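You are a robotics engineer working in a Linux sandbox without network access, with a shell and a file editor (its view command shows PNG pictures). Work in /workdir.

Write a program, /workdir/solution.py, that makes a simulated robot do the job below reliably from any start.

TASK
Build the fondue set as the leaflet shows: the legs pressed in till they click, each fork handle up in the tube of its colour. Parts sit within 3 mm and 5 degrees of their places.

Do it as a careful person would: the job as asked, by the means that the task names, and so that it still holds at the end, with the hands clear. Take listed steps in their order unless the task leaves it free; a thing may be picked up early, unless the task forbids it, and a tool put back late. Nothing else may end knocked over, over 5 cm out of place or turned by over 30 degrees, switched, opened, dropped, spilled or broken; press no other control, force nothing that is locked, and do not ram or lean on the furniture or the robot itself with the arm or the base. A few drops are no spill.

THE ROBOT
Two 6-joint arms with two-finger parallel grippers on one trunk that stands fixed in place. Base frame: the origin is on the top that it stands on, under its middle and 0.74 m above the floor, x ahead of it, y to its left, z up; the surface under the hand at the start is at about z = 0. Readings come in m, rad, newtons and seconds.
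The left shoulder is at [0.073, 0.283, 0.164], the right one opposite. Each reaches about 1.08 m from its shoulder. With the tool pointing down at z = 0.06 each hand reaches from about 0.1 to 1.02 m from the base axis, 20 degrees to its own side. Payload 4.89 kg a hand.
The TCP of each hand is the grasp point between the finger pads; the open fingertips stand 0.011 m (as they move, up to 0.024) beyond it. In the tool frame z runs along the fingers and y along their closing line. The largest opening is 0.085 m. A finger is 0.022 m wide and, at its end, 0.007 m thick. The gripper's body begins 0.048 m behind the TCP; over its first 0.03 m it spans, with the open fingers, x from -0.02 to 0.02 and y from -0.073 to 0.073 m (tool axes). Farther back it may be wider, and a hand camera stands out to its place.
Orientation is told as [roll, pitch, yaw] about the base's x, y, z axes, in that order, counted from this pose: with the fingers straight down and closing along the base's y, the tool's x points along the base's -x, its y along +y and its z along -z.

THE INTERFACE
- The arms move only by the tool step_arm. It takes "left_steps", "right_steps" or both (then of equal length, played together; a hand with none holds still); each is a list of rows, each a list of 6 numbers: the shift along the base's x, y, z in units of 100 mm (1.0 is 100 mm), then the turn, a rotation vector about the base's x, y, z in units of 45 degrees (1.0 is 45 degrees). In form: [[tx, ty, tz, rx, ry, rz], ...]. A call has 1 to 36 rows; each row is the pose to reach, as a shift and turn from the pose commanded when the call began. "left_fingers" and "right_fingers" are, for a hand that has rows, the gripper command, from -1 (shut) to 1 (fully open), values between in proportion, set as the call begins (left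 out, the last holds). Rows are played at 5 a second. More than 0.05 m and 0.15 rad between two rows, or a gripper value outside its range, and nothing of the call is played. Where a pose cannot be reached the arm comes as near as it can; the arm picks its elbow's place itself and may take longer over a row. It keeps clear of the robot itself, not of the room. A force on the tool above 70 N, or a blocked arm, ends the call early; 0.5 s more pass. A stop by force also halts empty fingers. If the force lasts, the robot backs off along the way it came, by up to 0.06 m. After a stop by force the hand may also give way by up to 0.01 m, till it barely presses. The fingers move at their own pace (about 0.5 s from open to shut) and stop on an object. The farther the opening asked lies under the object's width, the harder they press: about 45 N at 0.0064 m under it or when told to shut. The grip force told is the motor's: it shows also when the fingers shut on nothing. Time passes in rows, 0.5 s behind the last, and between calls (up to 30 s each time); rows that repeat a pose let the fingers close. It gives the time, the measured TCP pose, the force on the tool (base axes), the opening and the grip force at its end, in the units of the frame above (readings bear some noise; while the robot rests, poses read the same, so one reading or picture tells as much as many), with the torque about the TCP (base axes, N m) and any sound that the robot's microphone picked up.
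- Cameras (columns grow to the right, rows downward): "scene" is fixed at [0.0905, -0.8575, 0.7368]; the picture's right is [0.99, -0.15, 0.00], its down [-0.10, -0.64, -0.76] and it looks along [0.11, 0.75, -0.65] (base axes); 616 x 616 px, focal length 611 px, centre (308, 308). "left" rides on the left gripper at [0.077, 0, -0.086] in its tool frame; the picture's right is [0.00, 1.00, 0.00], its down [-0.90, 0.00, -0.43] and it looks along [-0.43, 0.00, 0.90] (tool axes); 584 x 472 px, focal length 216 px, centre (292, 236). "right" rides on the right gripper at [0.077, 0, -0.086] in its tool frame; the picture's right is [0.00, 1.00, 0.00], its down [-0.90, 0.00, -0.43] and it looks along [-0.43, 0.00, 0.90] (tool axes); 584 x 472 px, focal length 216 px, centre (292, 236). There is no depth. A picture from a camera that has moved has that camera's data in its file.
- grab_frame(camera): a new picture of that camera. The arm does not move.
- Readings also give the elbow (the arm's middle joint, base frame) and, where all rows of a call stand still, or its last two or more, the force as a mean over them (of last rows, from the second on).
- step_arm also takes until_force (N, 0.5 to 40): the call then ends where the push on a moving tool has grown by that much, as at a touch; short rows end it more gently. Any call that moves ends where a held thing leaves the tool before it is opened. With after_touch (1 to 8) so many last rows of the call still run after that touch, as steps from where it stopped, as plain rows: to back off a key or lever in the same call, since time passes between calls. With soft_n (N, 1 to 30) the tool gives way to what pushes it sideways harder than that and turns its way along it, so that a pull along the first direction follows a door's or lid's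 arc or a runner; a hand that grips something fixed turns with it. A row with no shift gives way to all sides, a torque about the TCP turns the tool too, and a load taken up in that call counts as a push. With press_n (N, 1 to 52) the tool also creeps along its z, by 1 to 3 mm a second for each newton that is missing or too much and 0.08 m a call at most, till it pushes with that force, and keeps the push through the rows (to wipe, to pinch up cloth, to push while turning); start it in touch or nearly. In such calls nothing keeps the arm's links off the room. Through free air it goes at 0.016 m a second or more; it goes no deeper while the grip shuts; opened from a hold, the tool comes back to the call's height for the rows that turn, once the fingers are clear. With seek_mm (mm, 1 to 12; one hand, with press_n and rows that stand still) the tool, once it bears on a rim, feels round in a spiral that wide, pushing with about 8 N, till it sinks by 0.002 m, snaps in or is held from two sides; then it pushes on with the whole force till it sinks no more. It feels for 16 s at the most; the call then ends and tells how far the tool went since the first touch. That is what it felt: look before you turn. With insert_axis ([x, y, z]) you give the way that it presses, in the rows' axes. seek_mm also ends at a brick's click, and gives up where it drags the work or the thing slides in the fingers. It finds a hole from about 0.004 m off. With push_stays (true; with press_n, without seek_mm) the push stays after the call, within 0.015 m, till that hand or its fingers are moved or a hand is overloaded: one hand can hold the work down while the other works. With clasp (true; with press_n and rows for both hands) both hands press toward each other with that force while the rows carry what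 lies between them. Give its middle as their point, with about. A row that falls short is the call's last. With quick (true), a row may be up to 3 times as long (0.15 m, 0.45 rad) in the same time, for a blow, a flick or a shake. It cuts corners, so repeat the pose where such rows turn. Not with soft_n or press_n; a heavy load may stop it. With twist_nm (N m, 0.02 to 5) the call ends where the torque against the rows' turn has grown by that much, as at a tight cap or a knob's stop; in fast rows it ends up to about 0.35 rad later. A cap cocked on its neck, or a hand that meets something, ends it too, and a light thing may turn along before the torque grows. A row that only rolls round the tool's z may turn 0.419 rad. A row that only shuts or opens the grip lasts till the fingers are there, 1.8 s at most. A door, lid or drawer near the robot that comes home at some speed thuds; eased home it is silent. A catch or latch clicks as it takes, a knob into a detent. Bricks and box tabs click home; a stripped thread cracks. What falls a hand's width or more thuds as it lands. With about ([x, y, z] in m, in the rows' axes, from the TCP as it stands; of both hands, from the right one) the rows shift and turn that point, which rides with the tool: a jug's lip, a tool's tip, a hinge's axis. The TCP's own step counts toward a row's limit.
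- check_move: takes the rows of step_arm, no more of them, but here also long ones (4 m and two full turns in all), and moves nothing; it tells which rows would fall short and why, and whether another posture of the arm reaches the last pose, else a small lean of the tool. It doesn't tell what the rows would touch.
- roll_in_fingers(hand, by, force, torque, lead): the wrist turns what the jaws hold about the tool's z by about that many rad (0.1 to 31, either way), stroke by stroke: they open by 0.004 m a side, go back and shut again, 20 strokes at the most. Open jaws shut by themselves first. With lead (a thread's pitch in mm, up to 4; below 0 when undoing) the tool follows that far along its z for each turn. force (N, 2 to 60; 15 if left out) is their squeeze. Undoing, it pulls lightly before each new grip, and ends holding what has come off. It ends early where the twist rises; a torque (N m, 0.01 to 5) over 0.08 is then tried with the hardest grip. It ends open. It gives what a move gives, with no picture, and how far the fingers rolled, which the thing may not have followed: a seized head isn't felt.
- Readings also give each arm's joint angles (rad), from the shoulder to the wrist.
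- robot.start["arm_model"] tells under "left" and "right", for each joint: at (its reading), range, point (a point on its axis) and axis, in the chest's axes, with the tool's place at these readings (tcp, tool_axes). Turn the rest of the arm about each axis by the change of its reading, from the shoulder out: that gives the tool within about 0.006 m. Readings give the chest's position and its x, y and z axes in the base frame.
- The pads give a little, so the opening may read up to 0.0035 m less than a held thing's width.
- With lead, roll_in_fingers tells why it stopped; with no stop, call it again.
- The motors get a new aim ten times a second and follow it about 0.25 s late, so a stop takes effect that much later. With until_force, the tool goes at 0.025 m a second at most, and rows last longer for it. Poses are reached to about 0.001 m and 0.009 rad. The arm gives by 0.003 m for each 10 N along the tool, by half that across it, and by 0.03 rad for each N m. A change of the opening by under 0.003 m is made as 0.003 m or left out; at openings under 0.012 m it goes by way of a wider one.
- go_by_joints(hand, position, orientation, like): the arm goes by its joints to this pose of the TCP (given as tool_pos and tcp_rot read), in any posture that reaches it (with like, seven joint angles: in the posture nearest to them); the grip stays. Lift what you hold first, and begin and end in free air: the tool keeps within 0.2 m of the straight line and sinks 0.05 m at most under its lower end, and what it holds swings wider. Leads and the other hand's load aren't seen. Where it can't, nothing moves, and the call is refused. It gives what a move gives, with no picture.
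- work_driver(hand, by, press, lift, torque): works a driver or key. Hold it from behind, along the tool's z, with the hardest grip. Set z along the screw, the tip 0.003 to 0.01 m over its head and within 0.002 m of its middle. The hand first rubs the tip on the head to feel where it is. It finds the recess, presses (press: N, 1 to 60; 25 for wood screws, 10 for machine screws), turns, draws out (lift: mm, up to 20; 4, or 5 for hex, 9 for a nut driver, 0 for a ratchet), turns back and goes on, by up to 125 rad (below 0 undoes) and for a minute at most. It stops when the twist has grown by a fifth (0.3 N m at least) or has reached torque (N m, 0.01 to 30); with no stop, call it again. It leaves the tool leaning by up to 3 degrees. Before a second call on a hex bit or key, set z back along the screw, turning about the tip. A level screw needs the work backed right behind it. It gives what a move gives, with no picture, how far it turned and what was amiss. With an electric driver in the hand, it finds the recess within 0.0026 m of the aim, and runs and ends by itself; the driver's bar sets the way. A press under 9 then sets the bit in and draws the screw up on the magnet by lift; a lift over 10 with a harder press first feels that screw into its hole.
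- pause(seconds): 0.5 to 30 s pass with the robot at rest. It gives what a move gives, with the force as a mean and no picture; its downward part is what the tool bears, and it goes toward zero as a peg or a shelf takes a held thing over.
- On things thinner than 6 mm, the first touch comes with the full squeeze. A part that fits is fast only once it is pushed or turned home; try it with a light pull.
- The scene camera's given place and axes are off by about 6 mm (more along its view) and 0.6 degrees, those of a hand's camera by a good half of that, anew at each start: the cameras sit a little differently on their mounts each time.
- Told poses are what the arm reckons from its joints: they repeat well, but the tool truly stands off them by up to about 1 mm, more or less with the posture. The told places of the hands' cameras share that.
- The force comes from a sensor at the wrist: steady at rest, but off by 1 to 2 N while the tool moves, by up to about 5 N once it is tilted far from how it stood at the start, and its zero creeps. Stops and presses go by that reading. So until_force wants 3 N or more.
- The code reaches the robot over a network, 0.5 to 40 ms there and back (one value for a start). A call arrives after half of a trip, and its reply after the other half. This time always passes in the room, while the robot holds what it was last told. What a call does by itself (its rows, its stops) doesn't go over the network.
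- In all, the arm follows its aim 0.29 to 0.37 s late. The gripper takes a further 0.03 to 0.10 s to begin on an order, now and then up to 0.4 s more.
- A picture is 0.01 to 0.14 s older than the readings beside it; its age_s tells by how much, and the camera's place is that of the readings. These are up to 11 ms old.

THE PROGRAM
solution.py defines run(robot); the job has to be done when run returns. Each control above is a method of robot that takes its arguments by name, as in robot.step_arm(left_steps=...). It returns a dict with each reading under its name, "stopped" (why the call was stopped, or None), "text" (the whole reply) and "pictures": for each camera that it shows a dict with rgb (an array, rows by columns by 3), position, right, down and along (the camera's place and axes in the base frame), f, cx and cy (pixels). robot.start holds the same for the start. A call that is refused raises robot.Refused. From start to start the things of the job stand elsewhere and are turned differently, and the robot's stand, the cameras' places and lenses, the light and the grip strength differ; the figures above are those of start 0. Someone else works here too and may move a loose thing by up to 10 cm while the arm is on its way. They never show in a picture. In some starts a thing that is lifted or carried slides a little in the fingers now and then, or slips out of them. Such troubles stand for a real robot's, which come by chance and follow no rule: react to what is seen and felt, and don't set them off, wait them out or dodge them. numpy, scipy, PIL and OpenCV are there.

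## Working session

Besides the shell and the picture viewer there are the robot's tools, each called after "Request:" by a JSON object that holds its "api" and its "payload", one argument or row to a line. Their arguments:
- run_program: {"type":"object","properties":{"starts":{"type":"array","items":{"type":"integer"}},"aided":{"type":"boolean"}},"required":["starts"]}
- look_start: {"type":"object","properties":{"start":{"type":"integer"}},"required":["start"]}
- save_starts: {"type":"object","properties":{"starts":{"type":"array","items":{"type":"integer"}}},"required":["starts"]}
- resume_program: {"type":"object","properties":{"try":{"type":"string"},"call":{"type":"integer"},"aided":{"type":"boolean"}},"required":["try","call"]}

Start 0 reads:
time: 0.0
left_tool_pos: [0.2421, 0.3034, 0.4065]
left_tcp_rot: [0.003, 0.002, -0.002]
left_contact_force: [0.0, 0.0, 0.0]
left_moment: [0.0, 0.0, 0.0]
left_finger_gap: 0.0851
left_finger_force: 0.0
left_joint angles: [-0.094, -0.731, 0.0, 1.859, 1.127, 1.574, -0.096]
left_elbow: [-0.222, 0.386, 0.48]
right_tool_pos: [0.3872, 0.0298, 0.335]
right_tcp_rot: [0.0, 0.0, 0.0]
right_contact_force: [0.0, 0.0, 0.0]
right_moment: [0.0, 0.0, 0.0]
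right_finger_gap: 0.0851
right_finger_force: 0.1
right_joint angles: [0.698, 0.113, 0.0, 1.482, 1.593, 1.571, 0.7]
right_elbow: [0.0921, -0.3841, 0.5861]
chest position: [-0.0, 0.0, 0.164]
chest axes: [[1.0, 0.0, 0.0], [0.0, 1.0, 0.0], [0.0, 0.0, 1.0]]
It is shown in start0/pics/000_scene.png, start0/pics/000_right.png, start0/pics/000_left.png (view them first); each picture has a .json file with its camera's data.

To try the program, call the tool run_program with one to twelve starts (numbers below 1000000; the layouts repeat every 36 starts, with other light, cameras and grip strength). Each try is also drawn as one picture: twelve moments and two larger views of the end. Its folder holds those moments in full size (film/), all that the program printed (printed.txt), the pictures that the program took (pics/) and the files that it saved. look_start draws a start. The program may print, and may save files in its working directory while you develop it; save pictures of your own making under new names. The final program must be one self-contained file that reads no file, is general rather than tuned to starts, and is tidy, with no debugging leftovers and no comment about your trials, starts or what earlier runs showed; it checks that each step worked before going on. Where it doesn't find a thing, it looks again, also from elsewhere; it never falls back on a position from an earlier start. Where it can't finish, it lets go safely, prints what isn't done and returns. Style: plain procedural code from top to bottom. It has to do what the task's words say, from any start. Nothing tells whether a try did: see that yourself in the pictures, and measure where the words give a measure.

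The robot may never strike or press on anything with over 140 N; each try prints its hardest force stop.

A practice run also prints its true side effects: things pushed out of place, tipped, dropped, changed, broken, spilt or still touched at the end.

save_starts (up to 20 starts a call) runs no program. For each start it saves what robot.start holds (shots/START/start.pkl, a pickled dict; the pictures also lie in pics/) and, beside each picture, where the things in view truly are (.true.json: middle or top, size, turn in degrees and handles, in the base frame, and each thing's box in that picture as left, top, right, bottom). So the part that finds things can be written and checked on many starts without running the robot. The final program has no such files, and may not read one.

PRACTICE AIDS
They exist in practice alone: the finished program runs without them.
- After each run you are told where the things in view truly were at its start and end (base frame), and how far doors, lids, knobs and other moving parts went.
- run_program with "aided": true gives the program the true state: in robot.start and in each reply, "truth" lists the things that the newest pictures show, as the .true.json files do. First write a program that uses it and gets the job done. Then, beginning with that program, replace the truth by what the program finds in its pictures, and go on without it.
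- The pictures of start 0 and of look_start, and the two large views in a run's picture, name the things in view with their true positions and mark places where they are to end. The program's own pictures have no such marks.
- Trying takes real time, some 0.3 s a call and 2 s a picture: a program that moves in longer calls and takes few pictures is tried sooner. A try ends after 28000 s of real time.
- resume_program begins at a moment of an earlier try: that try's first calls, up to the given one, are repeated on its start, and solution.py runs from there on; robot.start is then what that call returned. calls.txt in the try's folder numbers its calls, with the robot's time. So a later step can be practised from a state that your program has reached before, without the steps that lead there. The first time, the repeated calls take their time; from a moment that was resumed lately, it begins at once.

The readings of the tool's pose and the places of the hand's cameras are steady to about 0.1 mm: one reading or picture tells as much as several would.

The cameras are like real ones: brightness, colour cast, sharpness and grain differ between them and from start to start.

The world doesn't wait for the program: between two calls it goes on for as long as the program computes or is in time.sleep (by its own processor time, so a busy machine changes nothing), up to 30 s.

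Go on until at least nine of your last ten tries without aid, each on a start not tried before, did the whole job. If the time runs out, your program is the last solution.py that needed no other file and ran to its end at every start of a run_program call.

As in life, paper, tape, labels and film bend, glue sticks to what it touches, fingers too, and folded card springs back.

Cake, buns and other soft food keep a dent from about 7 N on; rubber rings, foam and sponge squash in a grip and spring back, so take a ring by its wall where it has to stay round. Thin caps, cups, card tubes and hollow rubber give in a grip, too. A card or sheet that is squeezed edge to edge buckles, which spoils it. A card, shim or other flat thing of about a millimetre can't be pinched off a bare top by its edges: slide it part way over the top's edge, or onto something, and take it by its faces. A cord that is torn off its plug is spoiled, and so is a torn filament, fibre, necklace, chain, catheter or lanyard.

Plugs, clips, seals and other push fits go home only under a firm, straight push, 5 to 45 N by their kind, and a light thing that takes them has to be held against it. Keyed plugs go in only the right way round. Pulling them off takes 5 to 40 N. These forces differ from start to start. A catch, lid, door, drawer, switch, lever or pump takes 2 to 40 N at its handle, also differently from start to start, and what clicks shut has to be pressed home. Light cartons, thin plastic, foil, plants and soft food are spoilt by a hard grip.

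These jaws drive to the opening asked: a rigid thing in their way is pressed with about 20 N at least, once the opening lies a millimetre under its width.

```bash
cd /workdir; ls -laR . | head -50; cat start0/pics/*.json; nproc; free -g; python3 -V; python3 -c "import cv2, scipy, numpy; print(cv2.__version__, scipy.__version__, numpy.__version__)"
```

```text
.:
total 16
drwxr-xr-x  4 agent agent 4096 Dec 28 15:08 .
drwxr-xr-x 22 root  root  4096 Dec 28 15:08 ..
drwxr-xr-x  2 agent agent 4096 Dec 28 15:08 pics
drwxr-xr-x  3 agent agent 4096 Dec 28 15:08 start0

./pics:
total 8
drwxr-xr-x 2 agent agent 4096 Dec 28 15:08 .
drwxr-xr-x 4 agent agent 4096 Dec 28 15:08 ..

./start0:
total 12
drwxr-xr-x 3 agent agent 4096 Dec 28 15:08 .
drwxr-xr-x 4 agent agent 4096 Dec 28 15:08 ..
drwxr-xr-x 2 agent agent 4096 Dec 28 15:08 pics

./start0/pics:
total 1384
drwxr-xr-x 2 agent agent   4096 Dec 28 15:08 .
drwxr-xr-x 3 agent agent   4096 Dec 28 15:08 ..
-rw-r--r-- 1 agent agent    195 Jan  1  1970 000_left.json
-rw-r--r-- 1 agent agent 426134 Jan  1  1970 000_left.png
-rw-r--r-- 1 agent agent    196 Jan  1  1970 000_right.json
-rw-r--r-- 1 agent agent 388614 Jan  1  1970 000_right.png
-rw-r--r-- 1 agent agent    197 Jan  1  1970 000_scene.json
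-rw-r--r-- 1 agent agent 575372 Jan  1  1970 000_scene.png
{"position": [0.1658, 0.3032, 0.4929], "right": [0.0038, 1.0, 0.0044], "down": [0.9032, -0.0053, 0.4291], "along": [0.4292, 0.0024, -0.9032], "f": 216.1, "cx": 292.0, "cy": 236.0, "age_s": 0.055}{"position": [0.3103, 0.0292, 0.4215], "right": [0.0021, 1.0, 0.0001], "down": [0.9027, -0.0019, 0.4302], "along": [0.4302, -0.0009, -0.9027], "f": 216.1, "cx": 292.0, "cy": 236.0, "age_s": 0.042}{"position": [0.0905, -0.8575, 0.7368], "right": [0.9891, -0.1469, 0.0], "down": [-0.0958, -0.6449, -0.7583], "along": [0.1114, 0.75, -0.6519], "f": 611.4, "cx": 308.0, "cy": 308.0, "age_s": 0.045}2
               total        used        free      shared  buff/cache   available
Mem:               3           0           3           0           0           3
Swap:              0           0           0
Python 3.13.15
4.12.0 1.16.1 2.3.5
```

View /workdir/start0/pics/000_scene.png

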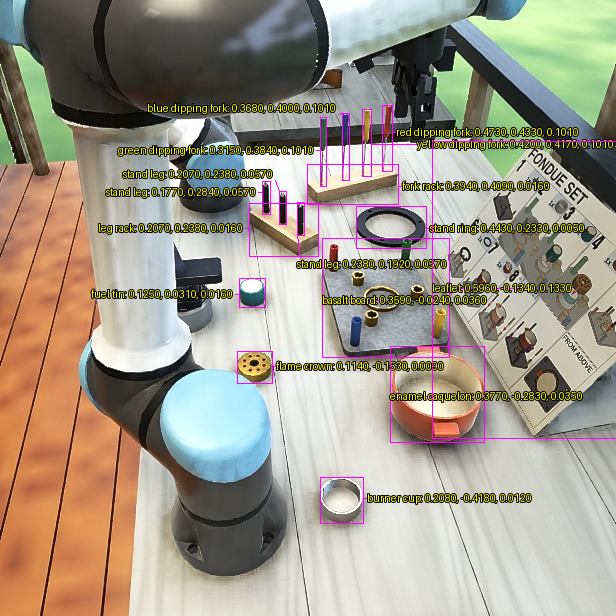

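View /workdir/start0/pics/000_right.png

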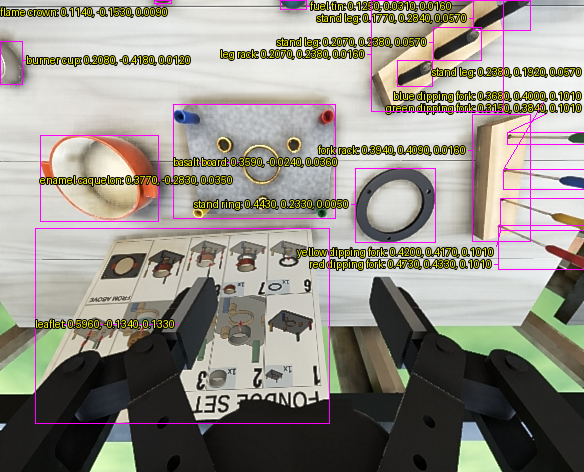

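View /workdir/start0/pics/000_left.png

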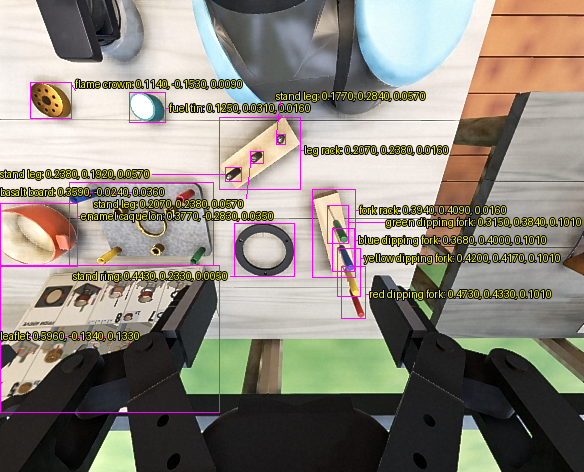

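Request:
{"api": "save_starts", "payload": {
  "starts": [0,1,2,3,4,5,6,7,8,9,10,11,12,13,14,15,16,17,18,19]
}}

```text
shots/0: start.pkl, pics/000_scene.true.json, pics/000_right.true.json, pics/000_left.true.json
shots/1: start.pkl, pics/000_scene.true.json, pics/000_right.true.json, pics/000_left.true.json
shots/2: start.pkl, pics/000_scene.true.json, pics/000_right.true.json, pics/000_left.true.json
shots/3: start.pkl, pics/000_scene.true.json, pics/000_right.true.json, pics/000_left.true.json
shots/4: start.pkl, pics/000_scene.true.json, pics/000_right.true.json, pics/000_left.true.json
shots/5: start.pkl, pics/000_scene.true.json, pics/000_right.true.json, pics/000_left.true.json
shots/6: start.pkl, pics/000_scene.true.json, pics/000_right.true.json, pics/000_left.true.json
shots/7: start.pkl, pics/000_scene.true.json, pics/000_right.true.json, pics/000_left.true.json
shots/8: start.pkl, pics/000_scene.true.json, pics/000_right.true.json, pics/000_left.true.json
shots/9: start.pkl, pics/000_scene.true.json, pics/000_right.true.json, pics/000_left.true.json
shots/10: start.pkl, pics/000_scene.true.json, pics/000_right.true.json, pics/000_left.true.json
shots/11: start.pkl, pics/000_scene.true.json, pics/000_right.true.json, pics/000_left.true.json
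shots/12: start.pkl, pics/000_scene.true.json, pics/000_right.true.json, pics/000_left.true.json
shots/13: start.pkl, pics/000_scene.true.json, pics/000_right.true.json, pics/000_left.true.json
shots/14: start.pkl, pics/000_scene.true.json, pics/000_right.true.json, pics/000_left.true.json
shots/15: start.pkl, pics/000_scene.true.json, pics/000_right.true.json, pics/000_left.true.json
shots/16: start.pkl, pics/000_scene.true.json, pics/000_right.true.json, pics/000_left.true.json
shots/17: start.pkl, pics/000_scene.true.json, pics/000_right.true.json, pics/000_left.true.json
shots/18: start.pkl, pics/000_scene.true.json, pics/000_right.true.json, pics/000_left.true.json
shots/19: start.pkl, pics/000_scene.true.json, pics/000_right.true.json, pics/000_left.true.json
```

```bash
cd /workdir; ls -R shots | head -40; cat shots/0/pics/*scene*.true.json
```

```text
shots:
0
1
10
11
12
13
14
15
16
17
18
19
2
3
4
5
6
7
8
9

shots/0:
pics
start.pkl

shots/0/pics:
000_left.json
000_left.png
000_left.true.json
000_right.json
000_right.png
000_right.true.json
000_scene.json
000_scene.png
000_scene.true.json

shots/1:
pics
start.pkl
{"time_s": 0.0, "things": [{"name": "basalt board", "centre": [0.359, -0.024, 0.036], "size": [0.25, 0.185, 0.071], "yaw": -90.0, "tilt": 0, "foot_top_z": [0.0, 0.071], "box": [322, 238, 449, 357]}, {"name": "burner cup", "centre": [0.208, -0.418, 0.012], "size": [0.056, 0.056, 0.024], "yaw": 70.0, "tilt": 0, "foot_top_z": [0.0, 0.024], "box": [320, 477, 363, 523]}, {"name": "fuel tin", "centre": [0.125, 0.031, 0.016], "size": [0.047, 0.047, 0.032], "yaw": -59.0, "tilt": 0, "foot_top_z": [0.0, 0.032], "box": [239, 278, 265, 307]}, {"name": "flame crown", "centre": [0.114, -0.153, 0.009], "size": [0.056, 0.056, 0.017], "yaw": -116.0, "tilt": 0, "foot_top_z":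 [0.0, 0.017], "box": [237, 351, 272, 383]}, {"name": "stand ring", "centre": [0.443, 0.233, 0.005], "size": [0.153, 0.151, 0.01], "yaw": -90.0, "tilt": 0, "foot_top_z": [0.0, 0.01], "box": [356, 206, 426, 248]}, {"name": "enamel caquelon", "centre": [0.377, -0.283, 0.035], "size": [0.176, 0.134, 0.07], "yaw": -98.0, "tilt": 0, "foot_top_z": [0.0, 0.07], "box": [390, 346, 484, 442]}, {"name": "green dipping fork", "centre": [0.315, 0.384, 0.101], "size": [0.013, 0.013, 0.185], "yaw": -73.0, "tilt": 0, "foot_top_z": [0.008, 0.193], "box": [320, 117, 326, 186]}, {"name": "blue dipping fork", "centre": [0.368, 0.4, 0.101], "size": [0.013, 0.013, 0.185], "yaw": -73.0, "tilt": 0, "foot_top_z": [0.008, 0.193], "box": [342, 113, 349, 180]}, {"name": "yellow dipping fork", "centre": [0.42, 0.417, 0.101], "size": [0.013, 0.013, 0.185], "yaw": -73.0, "tilt": 0, "foot_top_z": [0.008, 0.193], "box": [362, 109, 371, 176]}, {"name": "red dipping fork", "centre": [0.473, 0.433, 0.101], "size": [0.013, 0.013, 0.185], "yaw": -73.0, "tilt": 0, "foot_top_z": [0.008, 0.193], "box": [382, 105, 392, 171]}, {"name": "stand leg", "centre": [0.177, 0.284, 0.057], "size": [0.014, 0.014, 0.098], "yaw": 124.0, "tilt": 0, "foot_top_z": [0.008, 0.106], "box": [262, 181, 270, 214]}, {"name": "stand leg", "centre": [0.207, 0.238, 0.057], "size": [0.014, 0.014, 0.098], "yaw": 124.0, "tilt": 0, "foot_top_z": [0.008, 0.106], "box": [279, 191, 286, 224]}, {"name": "stand leg", "centre": [0.238, 0.192, 0.057], "size": [0.014, 0.014, 0.098], "yaw": 124.0, "tilt": 0, "foot_top_z": [0.008, 0.106], "box": [297, 202, 304, 235]}, {"name": "leaflet", "centre": [0.596, -0.134, 0.133], "size": [0.42, 0.193, 0.265], "yaw": -86.0, "tilt": 0, "foot_top_z": [0.0, 0.265], "box": [432, 141, 616, 438]}, {"name": "leg rack",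 "centre": [0.207, 0.238, 0.016], "size": [0.16, 0.056, 0.032], "yaw": -56.0, "tilt": 0, "foot_top_z": [0.0, 0.032], "box": [249, 203, 318, 256]}, {"name": "fork rack", "centre": [0.394, 0.409, 0.016], "size": [0.215, 0.056, 0.031], "yaw": 17.0, "tilt": 0, "foot_top_z": [0.0, 0.031], "box": [307, 164, 398, 204]}]}
```

```bash
cd /workdir; cat > /tmp/a.py <<'E'
import json,pickle,glob
import numpy as np
from PIL import Image
d=pickle.load(open('shots/0/start.pkl','rb'))
for k,v in d.items():
    if k!='pictures': print(k, repr(v)[:2500])
print({k:{kk:(vv if kk!='rgb' else vv.shape) for kk,vv in v.items()} for k,v in d['pictures'].items()})
for s in range(20):
    T={}
    for f in glob.glob(f'shots/{s}/pics/*.true.json'):
        for t in json.load(open(f))['things']:
            T[(t['name'],tuple(t['centre']))]=t
    d=pickle.load(open(f'shots/{s}/start.pkl','rb'))
    print('==',s,d['left_tool_pos'],d['right_tool_pos'],d['pictures']['scene']['position'],d['pictures']['left']['f'],d['pictures']['right']['f'],d['pictures']['left']['rgb'].shape)
    if s<8:
      for k in sorted(T):
        t=T[k]; print('  ',t['name'],t['centre'],t['size'],t['yaw'],t['foot_top_z'], [kk for kk in t if kk not in('name','centre','size','yaw','tilt','foot_top_z','box')])
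ims=[Image.open(f'shots/{s}/pics/000_scene.png') for s in range(20)]
for j in range(0,20,6):
    W=Image.new('RGB',(616*3,616*2))
    for i,im in enumerate(ims[j:j+6]): W.paste(im,((i%3)*616,(i//3)*616))
    W.save(f'/tmp/m{j}.png')
E
python3 /tmp/a.py
```

```text
stopped None
text 'time: 0.0\nleft_tool_pos: [0.2421, 0.3034, 0.4065]\nleft_tcp_rot: [0.003, 0.002, -0.002]\nleft_contact_force: [0.0, 0.0, 0.0]\nleft_moment: [0.0, 0.0, 0.0]\nleft_finger_gap: 0.0851\nleft_finger_force: 0.0\nleft_joint angles: [-0.094, -0.731, 0.0, 1.859, 1.127, 1.574, -0.096]\nleft_elbow: [-0.222, 0.386, 0.48]\nright_tool_pos: [0.3872, 0.0298, 0.335]\nright_tcp_rot: [0.0, 0.0, 0.0]\nright_contact_force: [0.0, 0.0, 0.0]\nright_moment: [0.0, 0.0, 0.0]\nright_finger_gap: 0.0851\nright_finger_force: 0.1\nright_joint angles: [0.698, 0.113, 0.0, 1.482, 1.593, 1.571, 0.7]\nright_elbow: [0.0921, -0.3841, 0.5861]\nchest position: [-0.0, 0.0, 0.164]\nchest axes: [[1.0, 0.0, 0.0], [0.0, 1.0, 0.0], [0.0, 0.0, 1.0]]'
time 0.0
left_tool_pos [0.2421, 0.3034, 0.4065]
left_tcp_rot [0.003, 0.002, -0.002]
left_contact_force [0.0, 0.0, 0.0]
left_moment [0.0, 0.0, 0.0]
left_finger_gap 0.0851
left_finger_force 0.0
left_joint angles [-0.094, -0.731, 0.0, 1.859, 1.127, 1.574, -0.096]
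left_elbow [-0.222, 0.386, 0.48]
right_tool_pos [0.3872, 0.0298, 0.335]
right_tcp_rot [0.0, 0.0, 0.0]
right_contact_force [0.0, 0.0, 0.0]
right_moment [0.0, 0.0, 0.0]
right_finger_gap 0.0851
right_finger_force 0.1
right_joint angles [0.698, 0.113, 0.0, 1.482, 1.593, 1.571, 0.7]
right_elbow [0.0921, -0.3841, 0.5861]
chest position [-0.0, 0.0, 0.164]
chest axes [[1.0, 0.0, 0.0], [0.0, 1.0, 0.0], [0.0, 0.0, 1.0]]
arm_model {'left': {'at': [-0.09425, -0.73094, 0.0, 1.85895, 1.12713, 1.57499, -0.09669], 'range': [[-2.96706, 2.96706], [-1.65806, 1.95477], [0.0, 0.0], [0.03491, 2.86234], [-1.15192, 4.76475], [-2.96706, 2.96706], [-3.05433, 3.05433]], 'point': [[0.06, 0.42, 0.0], [0.073, 0.2826, 0.0], [0.073, 0.2826, 0.0], [-0.2218, 0.3863, 0.3165], [0.1308, 0.4197, 0.4844], [0.1428, 0.2932, 0.4844], [0.2422, 0.3031, 0.3843]], 'axis': [[0.0, 0.0, -1.0], [-0.0941, 0.9956, 0.0], [0.0, 0.0, 0.0], [-0.0941, 0.9956, 0.0], [0.0941, -0.9956, 0.0], [0.9956, 0.0941, -0.0009], [0.0013, -0.0041, 1.0]], 'slides': [False, False, False, False, False, False, False], 'tcp': [0.242, 0.3036, 0.2423], 'tool_axes': [[-1.0, 0.0025, 0.0013], [0.0025, 1.0, 0.0041], [-0.0013, 0.0041, -1.0]]}, 'right': {'at': [0.69831, 0.11327, 0.0, 1.48109, 1.59418, 1.57062, 0.699], 'range': [[-2.96706, 2.96706], [-1.65806, 1.95477], [0.0, 0.0], [0.03491, 2.86234], [-1.15192, 4.76475], [-2.96706, 2.96706], [-3.05433, 3.05433]], 'point': [[0.06, -0.42, 0.0], [-0.0287, -0.3143, 0.0], [-0.0287, -0.3143, 0.0], [0.0923, -0.3837, 0.4223], [0.3924, -0.1318, 0.4131], [0.3108, -0.0345, 0.4131], [0.3874, 0.0298, 0.3131]], 'axis': [[0.0, 0.0, 1.0], [-0.643, 0.7659, 0.0], [0.0, 0.0, 0.0], [-0.643, 0.7659, 0.0], [0.643, -0.7659, 0.0], [-0.7659, -0.643, 0.0002], [-0.0003, 0.0, -1.0]], 'slides': [False, False, False, False, False, False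, False], 'tcp': [0.3873, 0.0298, 0.171], 'tool_axes': [[-1.0, 0.0007, 0.0003], [0.0007, 1.0, 0.0], [-0.0003, 0.0, -1.0]]}}
{'scene': {'position': array([ 0.0905, -0.8575,  0.7368]), 'right': array([ 0.9891, -0.1469,  0.    ]), 'down': array([-0.0958, -0.6449, -0.7583]), 'along': array([ 0.1114,  0.75  , -0.6519]), 'f': 611.4, 'cx': 308.0, 'cy': 308.0, 'age_s': 0.045, 'rgb': (616, 616, 3)}, 'right': {'position': array([0.3103, 0.0292, 0.4215]), 'right': array([2.1e-03, 1.0e+00, 1.0e-04]), 'down': array([ 0.9027, -0.0019,  0.4302]), 'along': array([ 4.302e-01, -9.000e-04, -9.027e-01]), 'f': 216.1, 'cx': 292.0, 'cy': 236.0, 'age_s': 0.042, 'rgb': (472, 584, 3)}, 'left': {'position': array([0.1658, 0.3032, 0.4929]), 'right': array([0.0038, 1.    , 0.0044]), 'down': array([ 0.9032, -0.0053,  0.4291]), 'along': array([ 0.4292,  0.0024, -0.9032]), 'f': 216.1, 'cx': 292.0, 'cy': 236.0, 'age_s': 0.055, 'rgb': (472, 584, 3)}}
== 0 [0.2421, 0.3034, 0.4065] [0.3872, 0.0298, 0.335] [ 0.0905 -0.8575  0.7368] 216.1 216.1 (472, 584, 3)
   basalt board [0.359, -0.024, 0.036] [0.25, 0.185, 0.071] -90.0 [0.0, 0.071] []
   blue dipping fork [0.368, 0.4, 0.101] [0.013, 0.013, 0.185] -73.0 [0.008, 0.193] []
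   burner cup [0.208, -0.418, 0.012] [0.056, 0.056, 0.024] 70.0 [0.0, 0.024] []
   enamel caquelon [0.377, -0.283, 0.035] [0.176, 0.134, 0.07] -98.0 [0.0, 0.07] []
   flame crown [0.114, -0.153, 0.009] [0.056, 0.056, 0.017] -116.0 [0.0, 0.017] []
   fork rack [0.394, 0.409, 0.016] [0.215, 0.056, 0.031] 17.0 [0.0, 0.031] []
   fuel tin [0.125, 0.031, 0.016] [0.047, 0.047, 0.032] -59.0 [0.0, 0.032] []
   green dipping fork [0.315, 0.384, 0.101] [0.013, 0.013, 0.185] -73.0 [0.008, 0.193] []
   leaflet [0.596, -0.134, 0.133] [0.42, 0.193, 0.265] -86.0 [0.0, 0.265] []
   leg rack [0.207, 0.238, 0.016] [0.16, 0.056, 0.032] -56.0 [0.0, 0.032] []
   red dipping fork [0.473, 0.433, 0.101] [0.013, 0.013, 0.185] -73.0 [0.008, 0.193] []
   stand leg [0.177, 0.284, 0.057] [0.014, 0.014, 0.098] 124.0 [0.008, 0.106] []
   stand leg [0.207, 0.238, 0.057] [0.014, 0.014, 0.098] 124.0 [0.008, 0.106] []
   stand leg [0.238, 0.192, 0.057] [0.014, 0.014, 0.098] 124.0 [0.008, 0.106] []
   stand ring [0.443, 0.233, 0.005] [0.153, 0.151, 0.01] -90.0 [0.0, 0.01] []
   yellow dipping fork [0.42, 0.417, 0.101] [0.013, 0.013, 0.185] -73.0 [0.008, 0.193] []
== 1 [0.3705, 0.1181, 0.3914] [0.6349, -0.1348, 0.272] [ 0.037  -0.016   1.2165] 216.1 216.1 (472, 584, 3)
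   basalt board [0.124, -0.192, 0.036] [0.25, 0.185, 0.071] 93.0 [0.0, 0.071] []
   blue dipping fork [0.204, 0.283, 0.101] [0.013, 0.013, 0.185] -100.0 [0.008, 0.193] []
   burner cup [0.374, -0.135, 0.012] [0.056, 0.056, 0.024] 63.0 [0.0, 0.024] []
   enamel caquelon [0.392, -0.52, 0.035] [0.176, 0.134, 0.07] -2.0 [0.0, 0.07] []
   flame crown [0.463, -0.28, 0.009] [0.056, 0.056, 0.017] -154.0 [0.0, 0.017] []
   fork rack [0.231, 0.278, 0.016] [0.215, 0.056, 0.031] -10.0 [0.0, 0.031] []
   green dipping fork [0.149, 0.292, 0.101] [0.013, 0.013, 0.185] -100.0 [0.008, 0.193] []
   leaflet [0.629, -0.135, 0.133] [0.42, 0.193, 0.265] -92.0 [0.0, 0.265] []
   leg rack [0.199, 0.129, 0.016] [0.16, 0.056, 0.032] -99.0 [0.0, 0.032] []
   red dipping fork [0.31, 0.264, 0.101] [0.013, 0.013, 0.185] -100.0 [0.008, 0.193] []
   stand leg [0.19, 0.074, 0.057] [0.014, 0.014, 0.098] 81.0 [0.008, 0.106] []
   stand leg [0.199, 0.129, 0.057] [0.014, 0.014, 0.098] 81.0 [0.008, 0.106] []
   stand leg [0.208, 0.183, 0.057] [0.014, 0.014, 0.098] 81.0 [0.008, 0.106] []
   stand ring [0.372, 0.087, 0.005] [0.153, 0.151, 0.01] -75.0 [0.0, 0.01] []
   yellow dipping fork [0.258, 0.274, 0.101] [0.013, 0.013, 0.185] -100.0 [0.008, 0.193] []
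== 2 [0.4155, 0.6209, 0.3096] [0.3874, 0.0298, 0.3258] [-0.0662  0.9676  0.7083] 216.1 216.1 (472, 584, 3)
   basalt board [0.284, 0.196, 0.036] [0.25, 0.185, 0.071] -175.0 [0.0, 0.071] []
   blue dipping fork [0.387, 0.601, 0.101] [0.013, 0.013, 0.185] -103.0 [0.008, 0.193] []
   burner cup [0.152, -0.18, 0.012] [0.056, 0.056, 0.024] -61.0 [0.0, 0.024] []
   enamel caquelon [0.373, -0.111, 0.035] [0.176, 0.134, 0.07] -17.0 [0.0, 0.07] []
   flame crown [0.122, -0.297, 0.009] [0.056, 0.056, 0.017] -148.0 [0.0, 0.017] []
   fork rack [0.414, 0.595, 0.016] [0.215, 0.056, 0.031] -13.0 [0.0, 0.031] []
   fuel tin [0.169, 0.018, 0.016] [0.047, 0.047, 0.032] -135.0 [0.0, 0.032] []
   green dipping fork [0.334, 0.614, 0.101] [0.013, 0.013, 0.185] -103.0 [0.008, 0.193] []
   leaflet [0.633, 0.04, 0.133] [0.42, 0.193, 0.265] -96.0 [0.0, 0.265] []
   leg rack [0.227, 0.45, 0.016] [0.16, 0.056, 0.032] -82.0 [0.0, 0.032] []
   red dipping fork [0.495, 0.576, 0.101] [0.013, 0.013, 0.185] -103.0 [0.008, 0.193] []
   stand leg [0.219, 0.505, 0.057] [0.014, 0.014, 0.098] 98.0 [0.008, 0.106] []
   stand leg [0.227, 0.45, 0.057] [0.014, 0.014, 0.098] 98.0 [0.008, 0.106] []
   stand leg [0.235, 0.396, 0.057] [0.014, 0.014, 0.098] 98.0 [0.008, 0.106] []
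   stand ring [0.436, 0.419, 0.005] [0.153, 0.151, 0.01] -100.0 [0.0, 0.01] []
   yellow dipping fork [0.441, 0.588, 0.101] [0.013, 0.013, 0.185] -103.0 [0.008, 0.193] []
== 3 [0.4261, 0.3655, 0.3053] [0.5558, -0.0778, 0.3521] [-0.0218  0.256   1.1228] 216.1 216.1 (472, 584, 3)
   basalt board [0.365, -0.033, 0.036] [0.25, 0.185, 0.071] -9.0 [0.0, 0.071] []
   blue dipping fork [0.322, 0.424, 0.101] [0.013, 0.013, 0.185] -121.0 [0.008, 0.193] []
   burner cup [0.114, -0.275, 0.012] [0.056, 0.056, 0.024] -7.0 [0.0, 0.024] []
   enamel caquelon [0.414, -0.358, 0.035] [0.176, 0.134, 0.07] 78.0 [0.0, 0.07] []
   flame crown [0.211, -0.439, 0.009] [0.056, 0.056, 0.017] -133.0 [0.0, 0.017] []
   fork rack [0.346, 0.41, 0.016] [0.215, 0.056, 0.031] -31.0 [0.0, 0.031] []
   fuel tin [0.405, -0.2, 0.016] [0.047, 0.047, 0.032] -130.0 [0.0, 0.032] []
   green dipping fork [0.275, 0.452, 0.101] [0.013, 0.013, 0.185] -121.0 [0.008, 0.193] []
   leaflet [0.627, -0.056, 0.133] [0.42, 0.193, 0.265] -91.0 [0.0, 0.265] []
   leg rack [0.156, 0.213, 0.016] [0.16, 0.056, 0.032] -100.0 [0.0, 0.032] []
   red dipping fork [0.417, 0.368, 0.101] [0.013, 0.013, 0.185] -121.0 [0.008, 0.193] []
   stand leg [0.146, 0.159, 0.057] [0.014, 0.014, 0.098] 80.0 [0.008, 0.106] []
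   stand leg [0.156, 0.213, 0.057] [0.014, 0.014, 0.098] 80.0 [0.008, 0.106] []
   stand ring [0.321, 0.207, 0.005] [0.153, 0.151, 0.01] -83.0 [0.0, 0.01] []
   yellow dipping fork [0.369, 0.396, 0.101] [0.013, 0.013, 0.185] -121.0 [0.008, 0.193] []
== 4 [0.2468, 0.2997, 0.3609] [0.5598, 0.0352, 0.3115] [0.0815 0.1918 1.176 ] 216.1 216.1 (472, 584, 3)
   basalt board [0.345, 0.065, 0.036] [0.25, 0.185, 0.071] -92.0 [0.0, 0.071] []
   blue dipping fork [0.337, 0.513, 0.101] [0.013, 0.013, 0.185] -94.0 [0.008, 0.193] []
   burner cup [0.057, -0.181, 0.012] [0.056, 0.056, 0.024] 34.0 [0.0, 0.024] []
   enamel caquelon [0.362, -0.194, 0.035] [0.176, 0.134, 0.07] 75.0 [0.0, 0.07] []
   flame crown [0.114, -0.281, 0.009] [0.056, 0.056, 0.017] -173.0 [0.0, 0.017] []
   fork rack [0.364, 0.511, 0.016] [0.215, 0.056, 0.031] -4.0 [0.0, 0.031] []
   fuel tin [0.13, 0.026, 0.016] [0.047, 0.047, 0.032] -143.0 [0.0, 0.032] []
   green dipping fork [0.282, 0.517, 0.101] [0.013, 0.013, 0.185] -94.0 [0.008, 0.193] []
   leaflet [0.648, 0.165, 0.133] [0.42, 0.193, 0.265] -87.0 [0.0, 0.265] []
   leg rack [0.165, 0.204, 0.016] [0.16, 0.056, 0.032] -88.0 [0.0, 0.032] []
   red dipping fork [0.446, 0.506, 0.101] [0.013, 0.013, 0.185] -94.0 [0.008, 0.193] []
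   stand leg [0.163, 0.259, 0.057] [0.014, 0.014, 0.098] 92.0 [0.008, 0.106] []
   stand leg [0.165, 0.204, 0.057] [0.014, 0.014, 0.098] 92.0 [0.008, 0.106] []
   stand leg [0.167, 0.149, 0.057] [0.014, 0.014, 0.098] 92.0 [0.008, 0.106] []
   stand ring [0.329, 0.353, 0.005] [0.153, 0.151, 0.01] -52.0 [0.0, 0.01] []
   yellow dipping fork [0.391, 0.51, 0.101] [0.013, 0.013, 0.185] -94.0 [0.008, 0.193] []
== 5 [0.5494, 0.5848, 0.3718] [0.3877, 0.0174, 0.3478] [-0.0583  0.9714  0.7169] 216.1 216.1 (472, 584, 3)
   basalt board [0.353, 0.154, 0.036] [0.25, 0.185, 0.071] -84.0 [0.0, 0.071] []
   blue dipping fork [0.22, 0.592, 0.101] [0.013, 0.013, 0.185] -73.0 [0.008, 0.193] []
   burner cup [0.159, 0.074, 0.012] [0.056, 0.056, 0.024] -73.0 [0.0, 0.024] []
   enamel caquelon [0.359, -0.199, 0.035] [0.176, 0.134, 0.07] -93.0 [0.0, 0.07] []
   flame crown [0.162, -0.231, 0.009] [0.056, 0.056, 0.017] 113.0 [0.0, 0.017] []
   fuel tin [0.156, -0.122, 0.016] [0.047, 0.047, 0.032] 170.0 [0.0, 0.032] []
   green dipping fork [0.168, 0.576, 0.101] [0.013, 0.013, 0.185] -73.0 [0.008, 0.193] []
   leaflet [0.615, 0.195, 0.133] [0.42, 0.193, 0.265] -82.0 [0.0, 0.265] []
   red dipping fork [0.325, 0.624, 0.101] [0.013, 0.013, 0.185] -73.0 [0.008, 0.193] []
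   stand leg [0.237, 0.349, 0.057] [0.014, 0.014, 0.098] 89.0 [0.008, 0.106] []
   stand leg [0.238, 0.404, 0.057] [0.014, 0.014, 0.098] 89.0 [0.008, 0.106] []
   stand leg [0.238, 0.459, 0.057] [0.014, 0.014, 0.098] 89.0 [0.008, 0.106] []
   stand ring [0.384, 0.405, 0.005] [0.153, 0.151, 0.01] 5.0 [0.0, 0.01] []
   yellow dipping fork [0.273, 0.608, 0.101] [0.013, 0.013, 0.185] -73.0 [0.008, 0.193] []
== 6 [0.5302, 0.5025, 0.3728] [0.3864, 0.0422, 0.3708] [-0.0937 -0.843   0.5212] 216.1 216.1 (472, 584, 3)
   basalt board [0.236, 0.027, 0.036] [0.25, 0.185, 0.071] 101.0 [0.0, 0.071] []
   blue dipping fork [0.38, 0.462, 0.101] [0.013, 0.013, 0.185] -106.0 [0.008, 0.193] []
   burner cup [0.452, -0.064, 0.012] [0.056, 0.056, 0.024] -113.0 [0.0, 0.024] []
   enamel caquelon [0.394, -0.234, 0.035] [0.176, 0.134, 0.07] -180.0 [0.0, 0.07] []
   flame crown [0.253, -0.4, 0.009] [0.056, 0.056, 0.017] -9.0 [0.0, 0.017] []
   fork rack [0.406, 0.455, 0.016] [0.215, 0.056, 0.031] -16.0 [0.0, 0.031] []
   fuel tin [0.363, -0.389, 0.016] [0.047, 0.047, 0.032] 174.0 [0.0, 0.032] []
   green dipping fork [0.327, 0.478, 0.101] [0.013, 0.013, 0.185] -106.0 [0.008, 0.193] []
   leaflet [0.656, 0.068, 0.133] [0.42, 0.193, 0.265] -92.0 [0.0, 0.265] []
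   red dipping fork [0.486, 0.431, 0.101] [0.013, 0.013, 0.185] -106.0 [0.008, 0.193] []
   stand leg [0.204, 0.239, 0.057] [0.014, 0.014, 0.098] 85.0 [0.008, 0.106] []
   stand leg [0.209, 0.294, 0.057] [0.014, 0.014, 0.098] 85.0 [0.008, 0.106] []
   stand leg [0.214, 0.348, 0.057] [0.014, 0.014, 0.098] 85.0 [0.008, 0.106] []
   stand ring [0.437, 0.276, 0.005] [0.153, 0.151, 0.01] -165.0 [0.0, 0.01] []
   yellow dipping fork [0.433, 0.447, 0.101] [0.013, 0.013, 0.185] -106.0 [0.008, 0.193] []
== 7 [0.5633, 0.4332, 0.3817] [0.5601, -0.0371, 0.3175] [ 0.0308 -0.3082  1.1732] 216.1 216.1 (472, 584, 3)
   basalt board [0.351, -0.033, 0.036] [0.25, 0.185, 0.071] 164.0 [0.0, 0.071] []
   blue dipping fork [0.282, 0.406, 0.101] [0.013, 0.013, 0.185] -107.0 [0.008, 0.193] []
   enamel caquelon [0.42, -0.287, 0.035] [0.176, 0.134, 0.07] 69.0 [0.0, 0.07] []
   fork rack [0.309, 0.398, 0.016] [0.215, 0.056, 0.031] -17.0 [0.0, 0.031] []
   fuel tin [0.374, -0.449, 0.016] [0.047, 0.047, 0.032] -70.0 [0.0, 0.032] []
   green dipping fork [0.23, 0.422, 0.101] [0.013, 0.013, 0.185] -107.0 [0.008, 0.193] []
   leaflet [0.646, -0.044, 0.133] [0.42, 0.193, 0.265] -90.0 [0.0, 0.265] []
   red dipping fork [0.387, 0.373, 0.101] [0.013, 0.013, 0.185] -107.0 [0.008, 0.193] []
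   stand leg [0.182, 0.144, 0.057] [0.014, 0.014, 0.098] 67.0 [0.008, 0.106] []
   stand leg [0.203, 0.194, 0.057] [0.014, 0.014, 0.098] 67.0 [0.008, 0.106] []
   stand leg [0.225, 0.245, 0.057] [0.014, 0.014, 0.098] 67.0 [0.008, 0.106] []
   stand ring [0.381, 0.237, 0.005] [0.153, 0.151, 0.01] -93.0 [0.0, 0.01] []
   yellow dipping fork [0.335, 0.389, 0.101] [0.013, 0.013, 0.185] -107.0 [0.008, 0.193] []
== 8 [0.7706, 0.0997, 0.2725] [0.6537, -0.2817, 0.2719] [-0.0974  0.0091  0.8367] 216.1 216.1 (472, 584, 3)
== 9 [0.6255, 0.3721, 0.3296] [0.6318, -0.3013, 0.3424] [0.0689 0.1405 1.1655] 216.1 216.1 (472, 584, 3)
== 10 [0.6533, 0.2826, 0.3082] [0.4675, 0.0826, 0.308] [0.0902 0.9276 0.7558] 216.1 216.1 (472, 584, 3)
== 11 [0.5301, 0.4671, 0.3489] [0.4739, -0.0272, 0.3918] [0.0522 0.0962 1.2173] 216.1 216.1 (472, 584, 3)
== 12 [0.413, 0.5364, 0.3698] [0.4665, 0.089, 0.3476] [0.0697 0.1944 1.1411] 216.1 216.1 (472, 584, 3)
== 13 [0.4789, 0.3807, 0.3787] [0.4729, -0.0421, 0.4034] [-0.2634  0.9842  1.5293] 216.1 216.1 (472, 584, 3)
== 14 [0.3383, 0.447, 0.3216] [0.3831, 0.061, 0.3965] [-0.1081  1.441   0.5203] 216.1 216.1 (472, 584, 3)
== 15 [0.5178, 0.2161, 0.4085] [0.6528, -0.2819, 0.2715] [-0.1426  0.0028  1.5037] 216.1 216.1 (472, 584, 3)
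== 16 [0.4595, 0.3218, 0.3965] [0.6533, -0.2819, 0.2717] [-0.1985  0.0802  1.4139] 216.1 216.1 (472, 584, 3)
== 17 [0.6174, 0.4835, 0.311] [0.5605, -0.0221, 0.3564] [ 0.0576 -0.0805  1.2518] 216.1 216.1 (472, 584, 3)
== 18 [0.5767, 0.3517, 0.304] [0.5443, -0.136, 0.3545] [-0.4873  0.8022  1.5043] 216.1 216.1 (472, 584, 3)
== 19 [0.3981, 0.3953, 0.3815] [0.4741, 0.0203, 0.3905] [0.0521 0.2147 1.1471] 216.1 216.1 (472, 584, 3)
```

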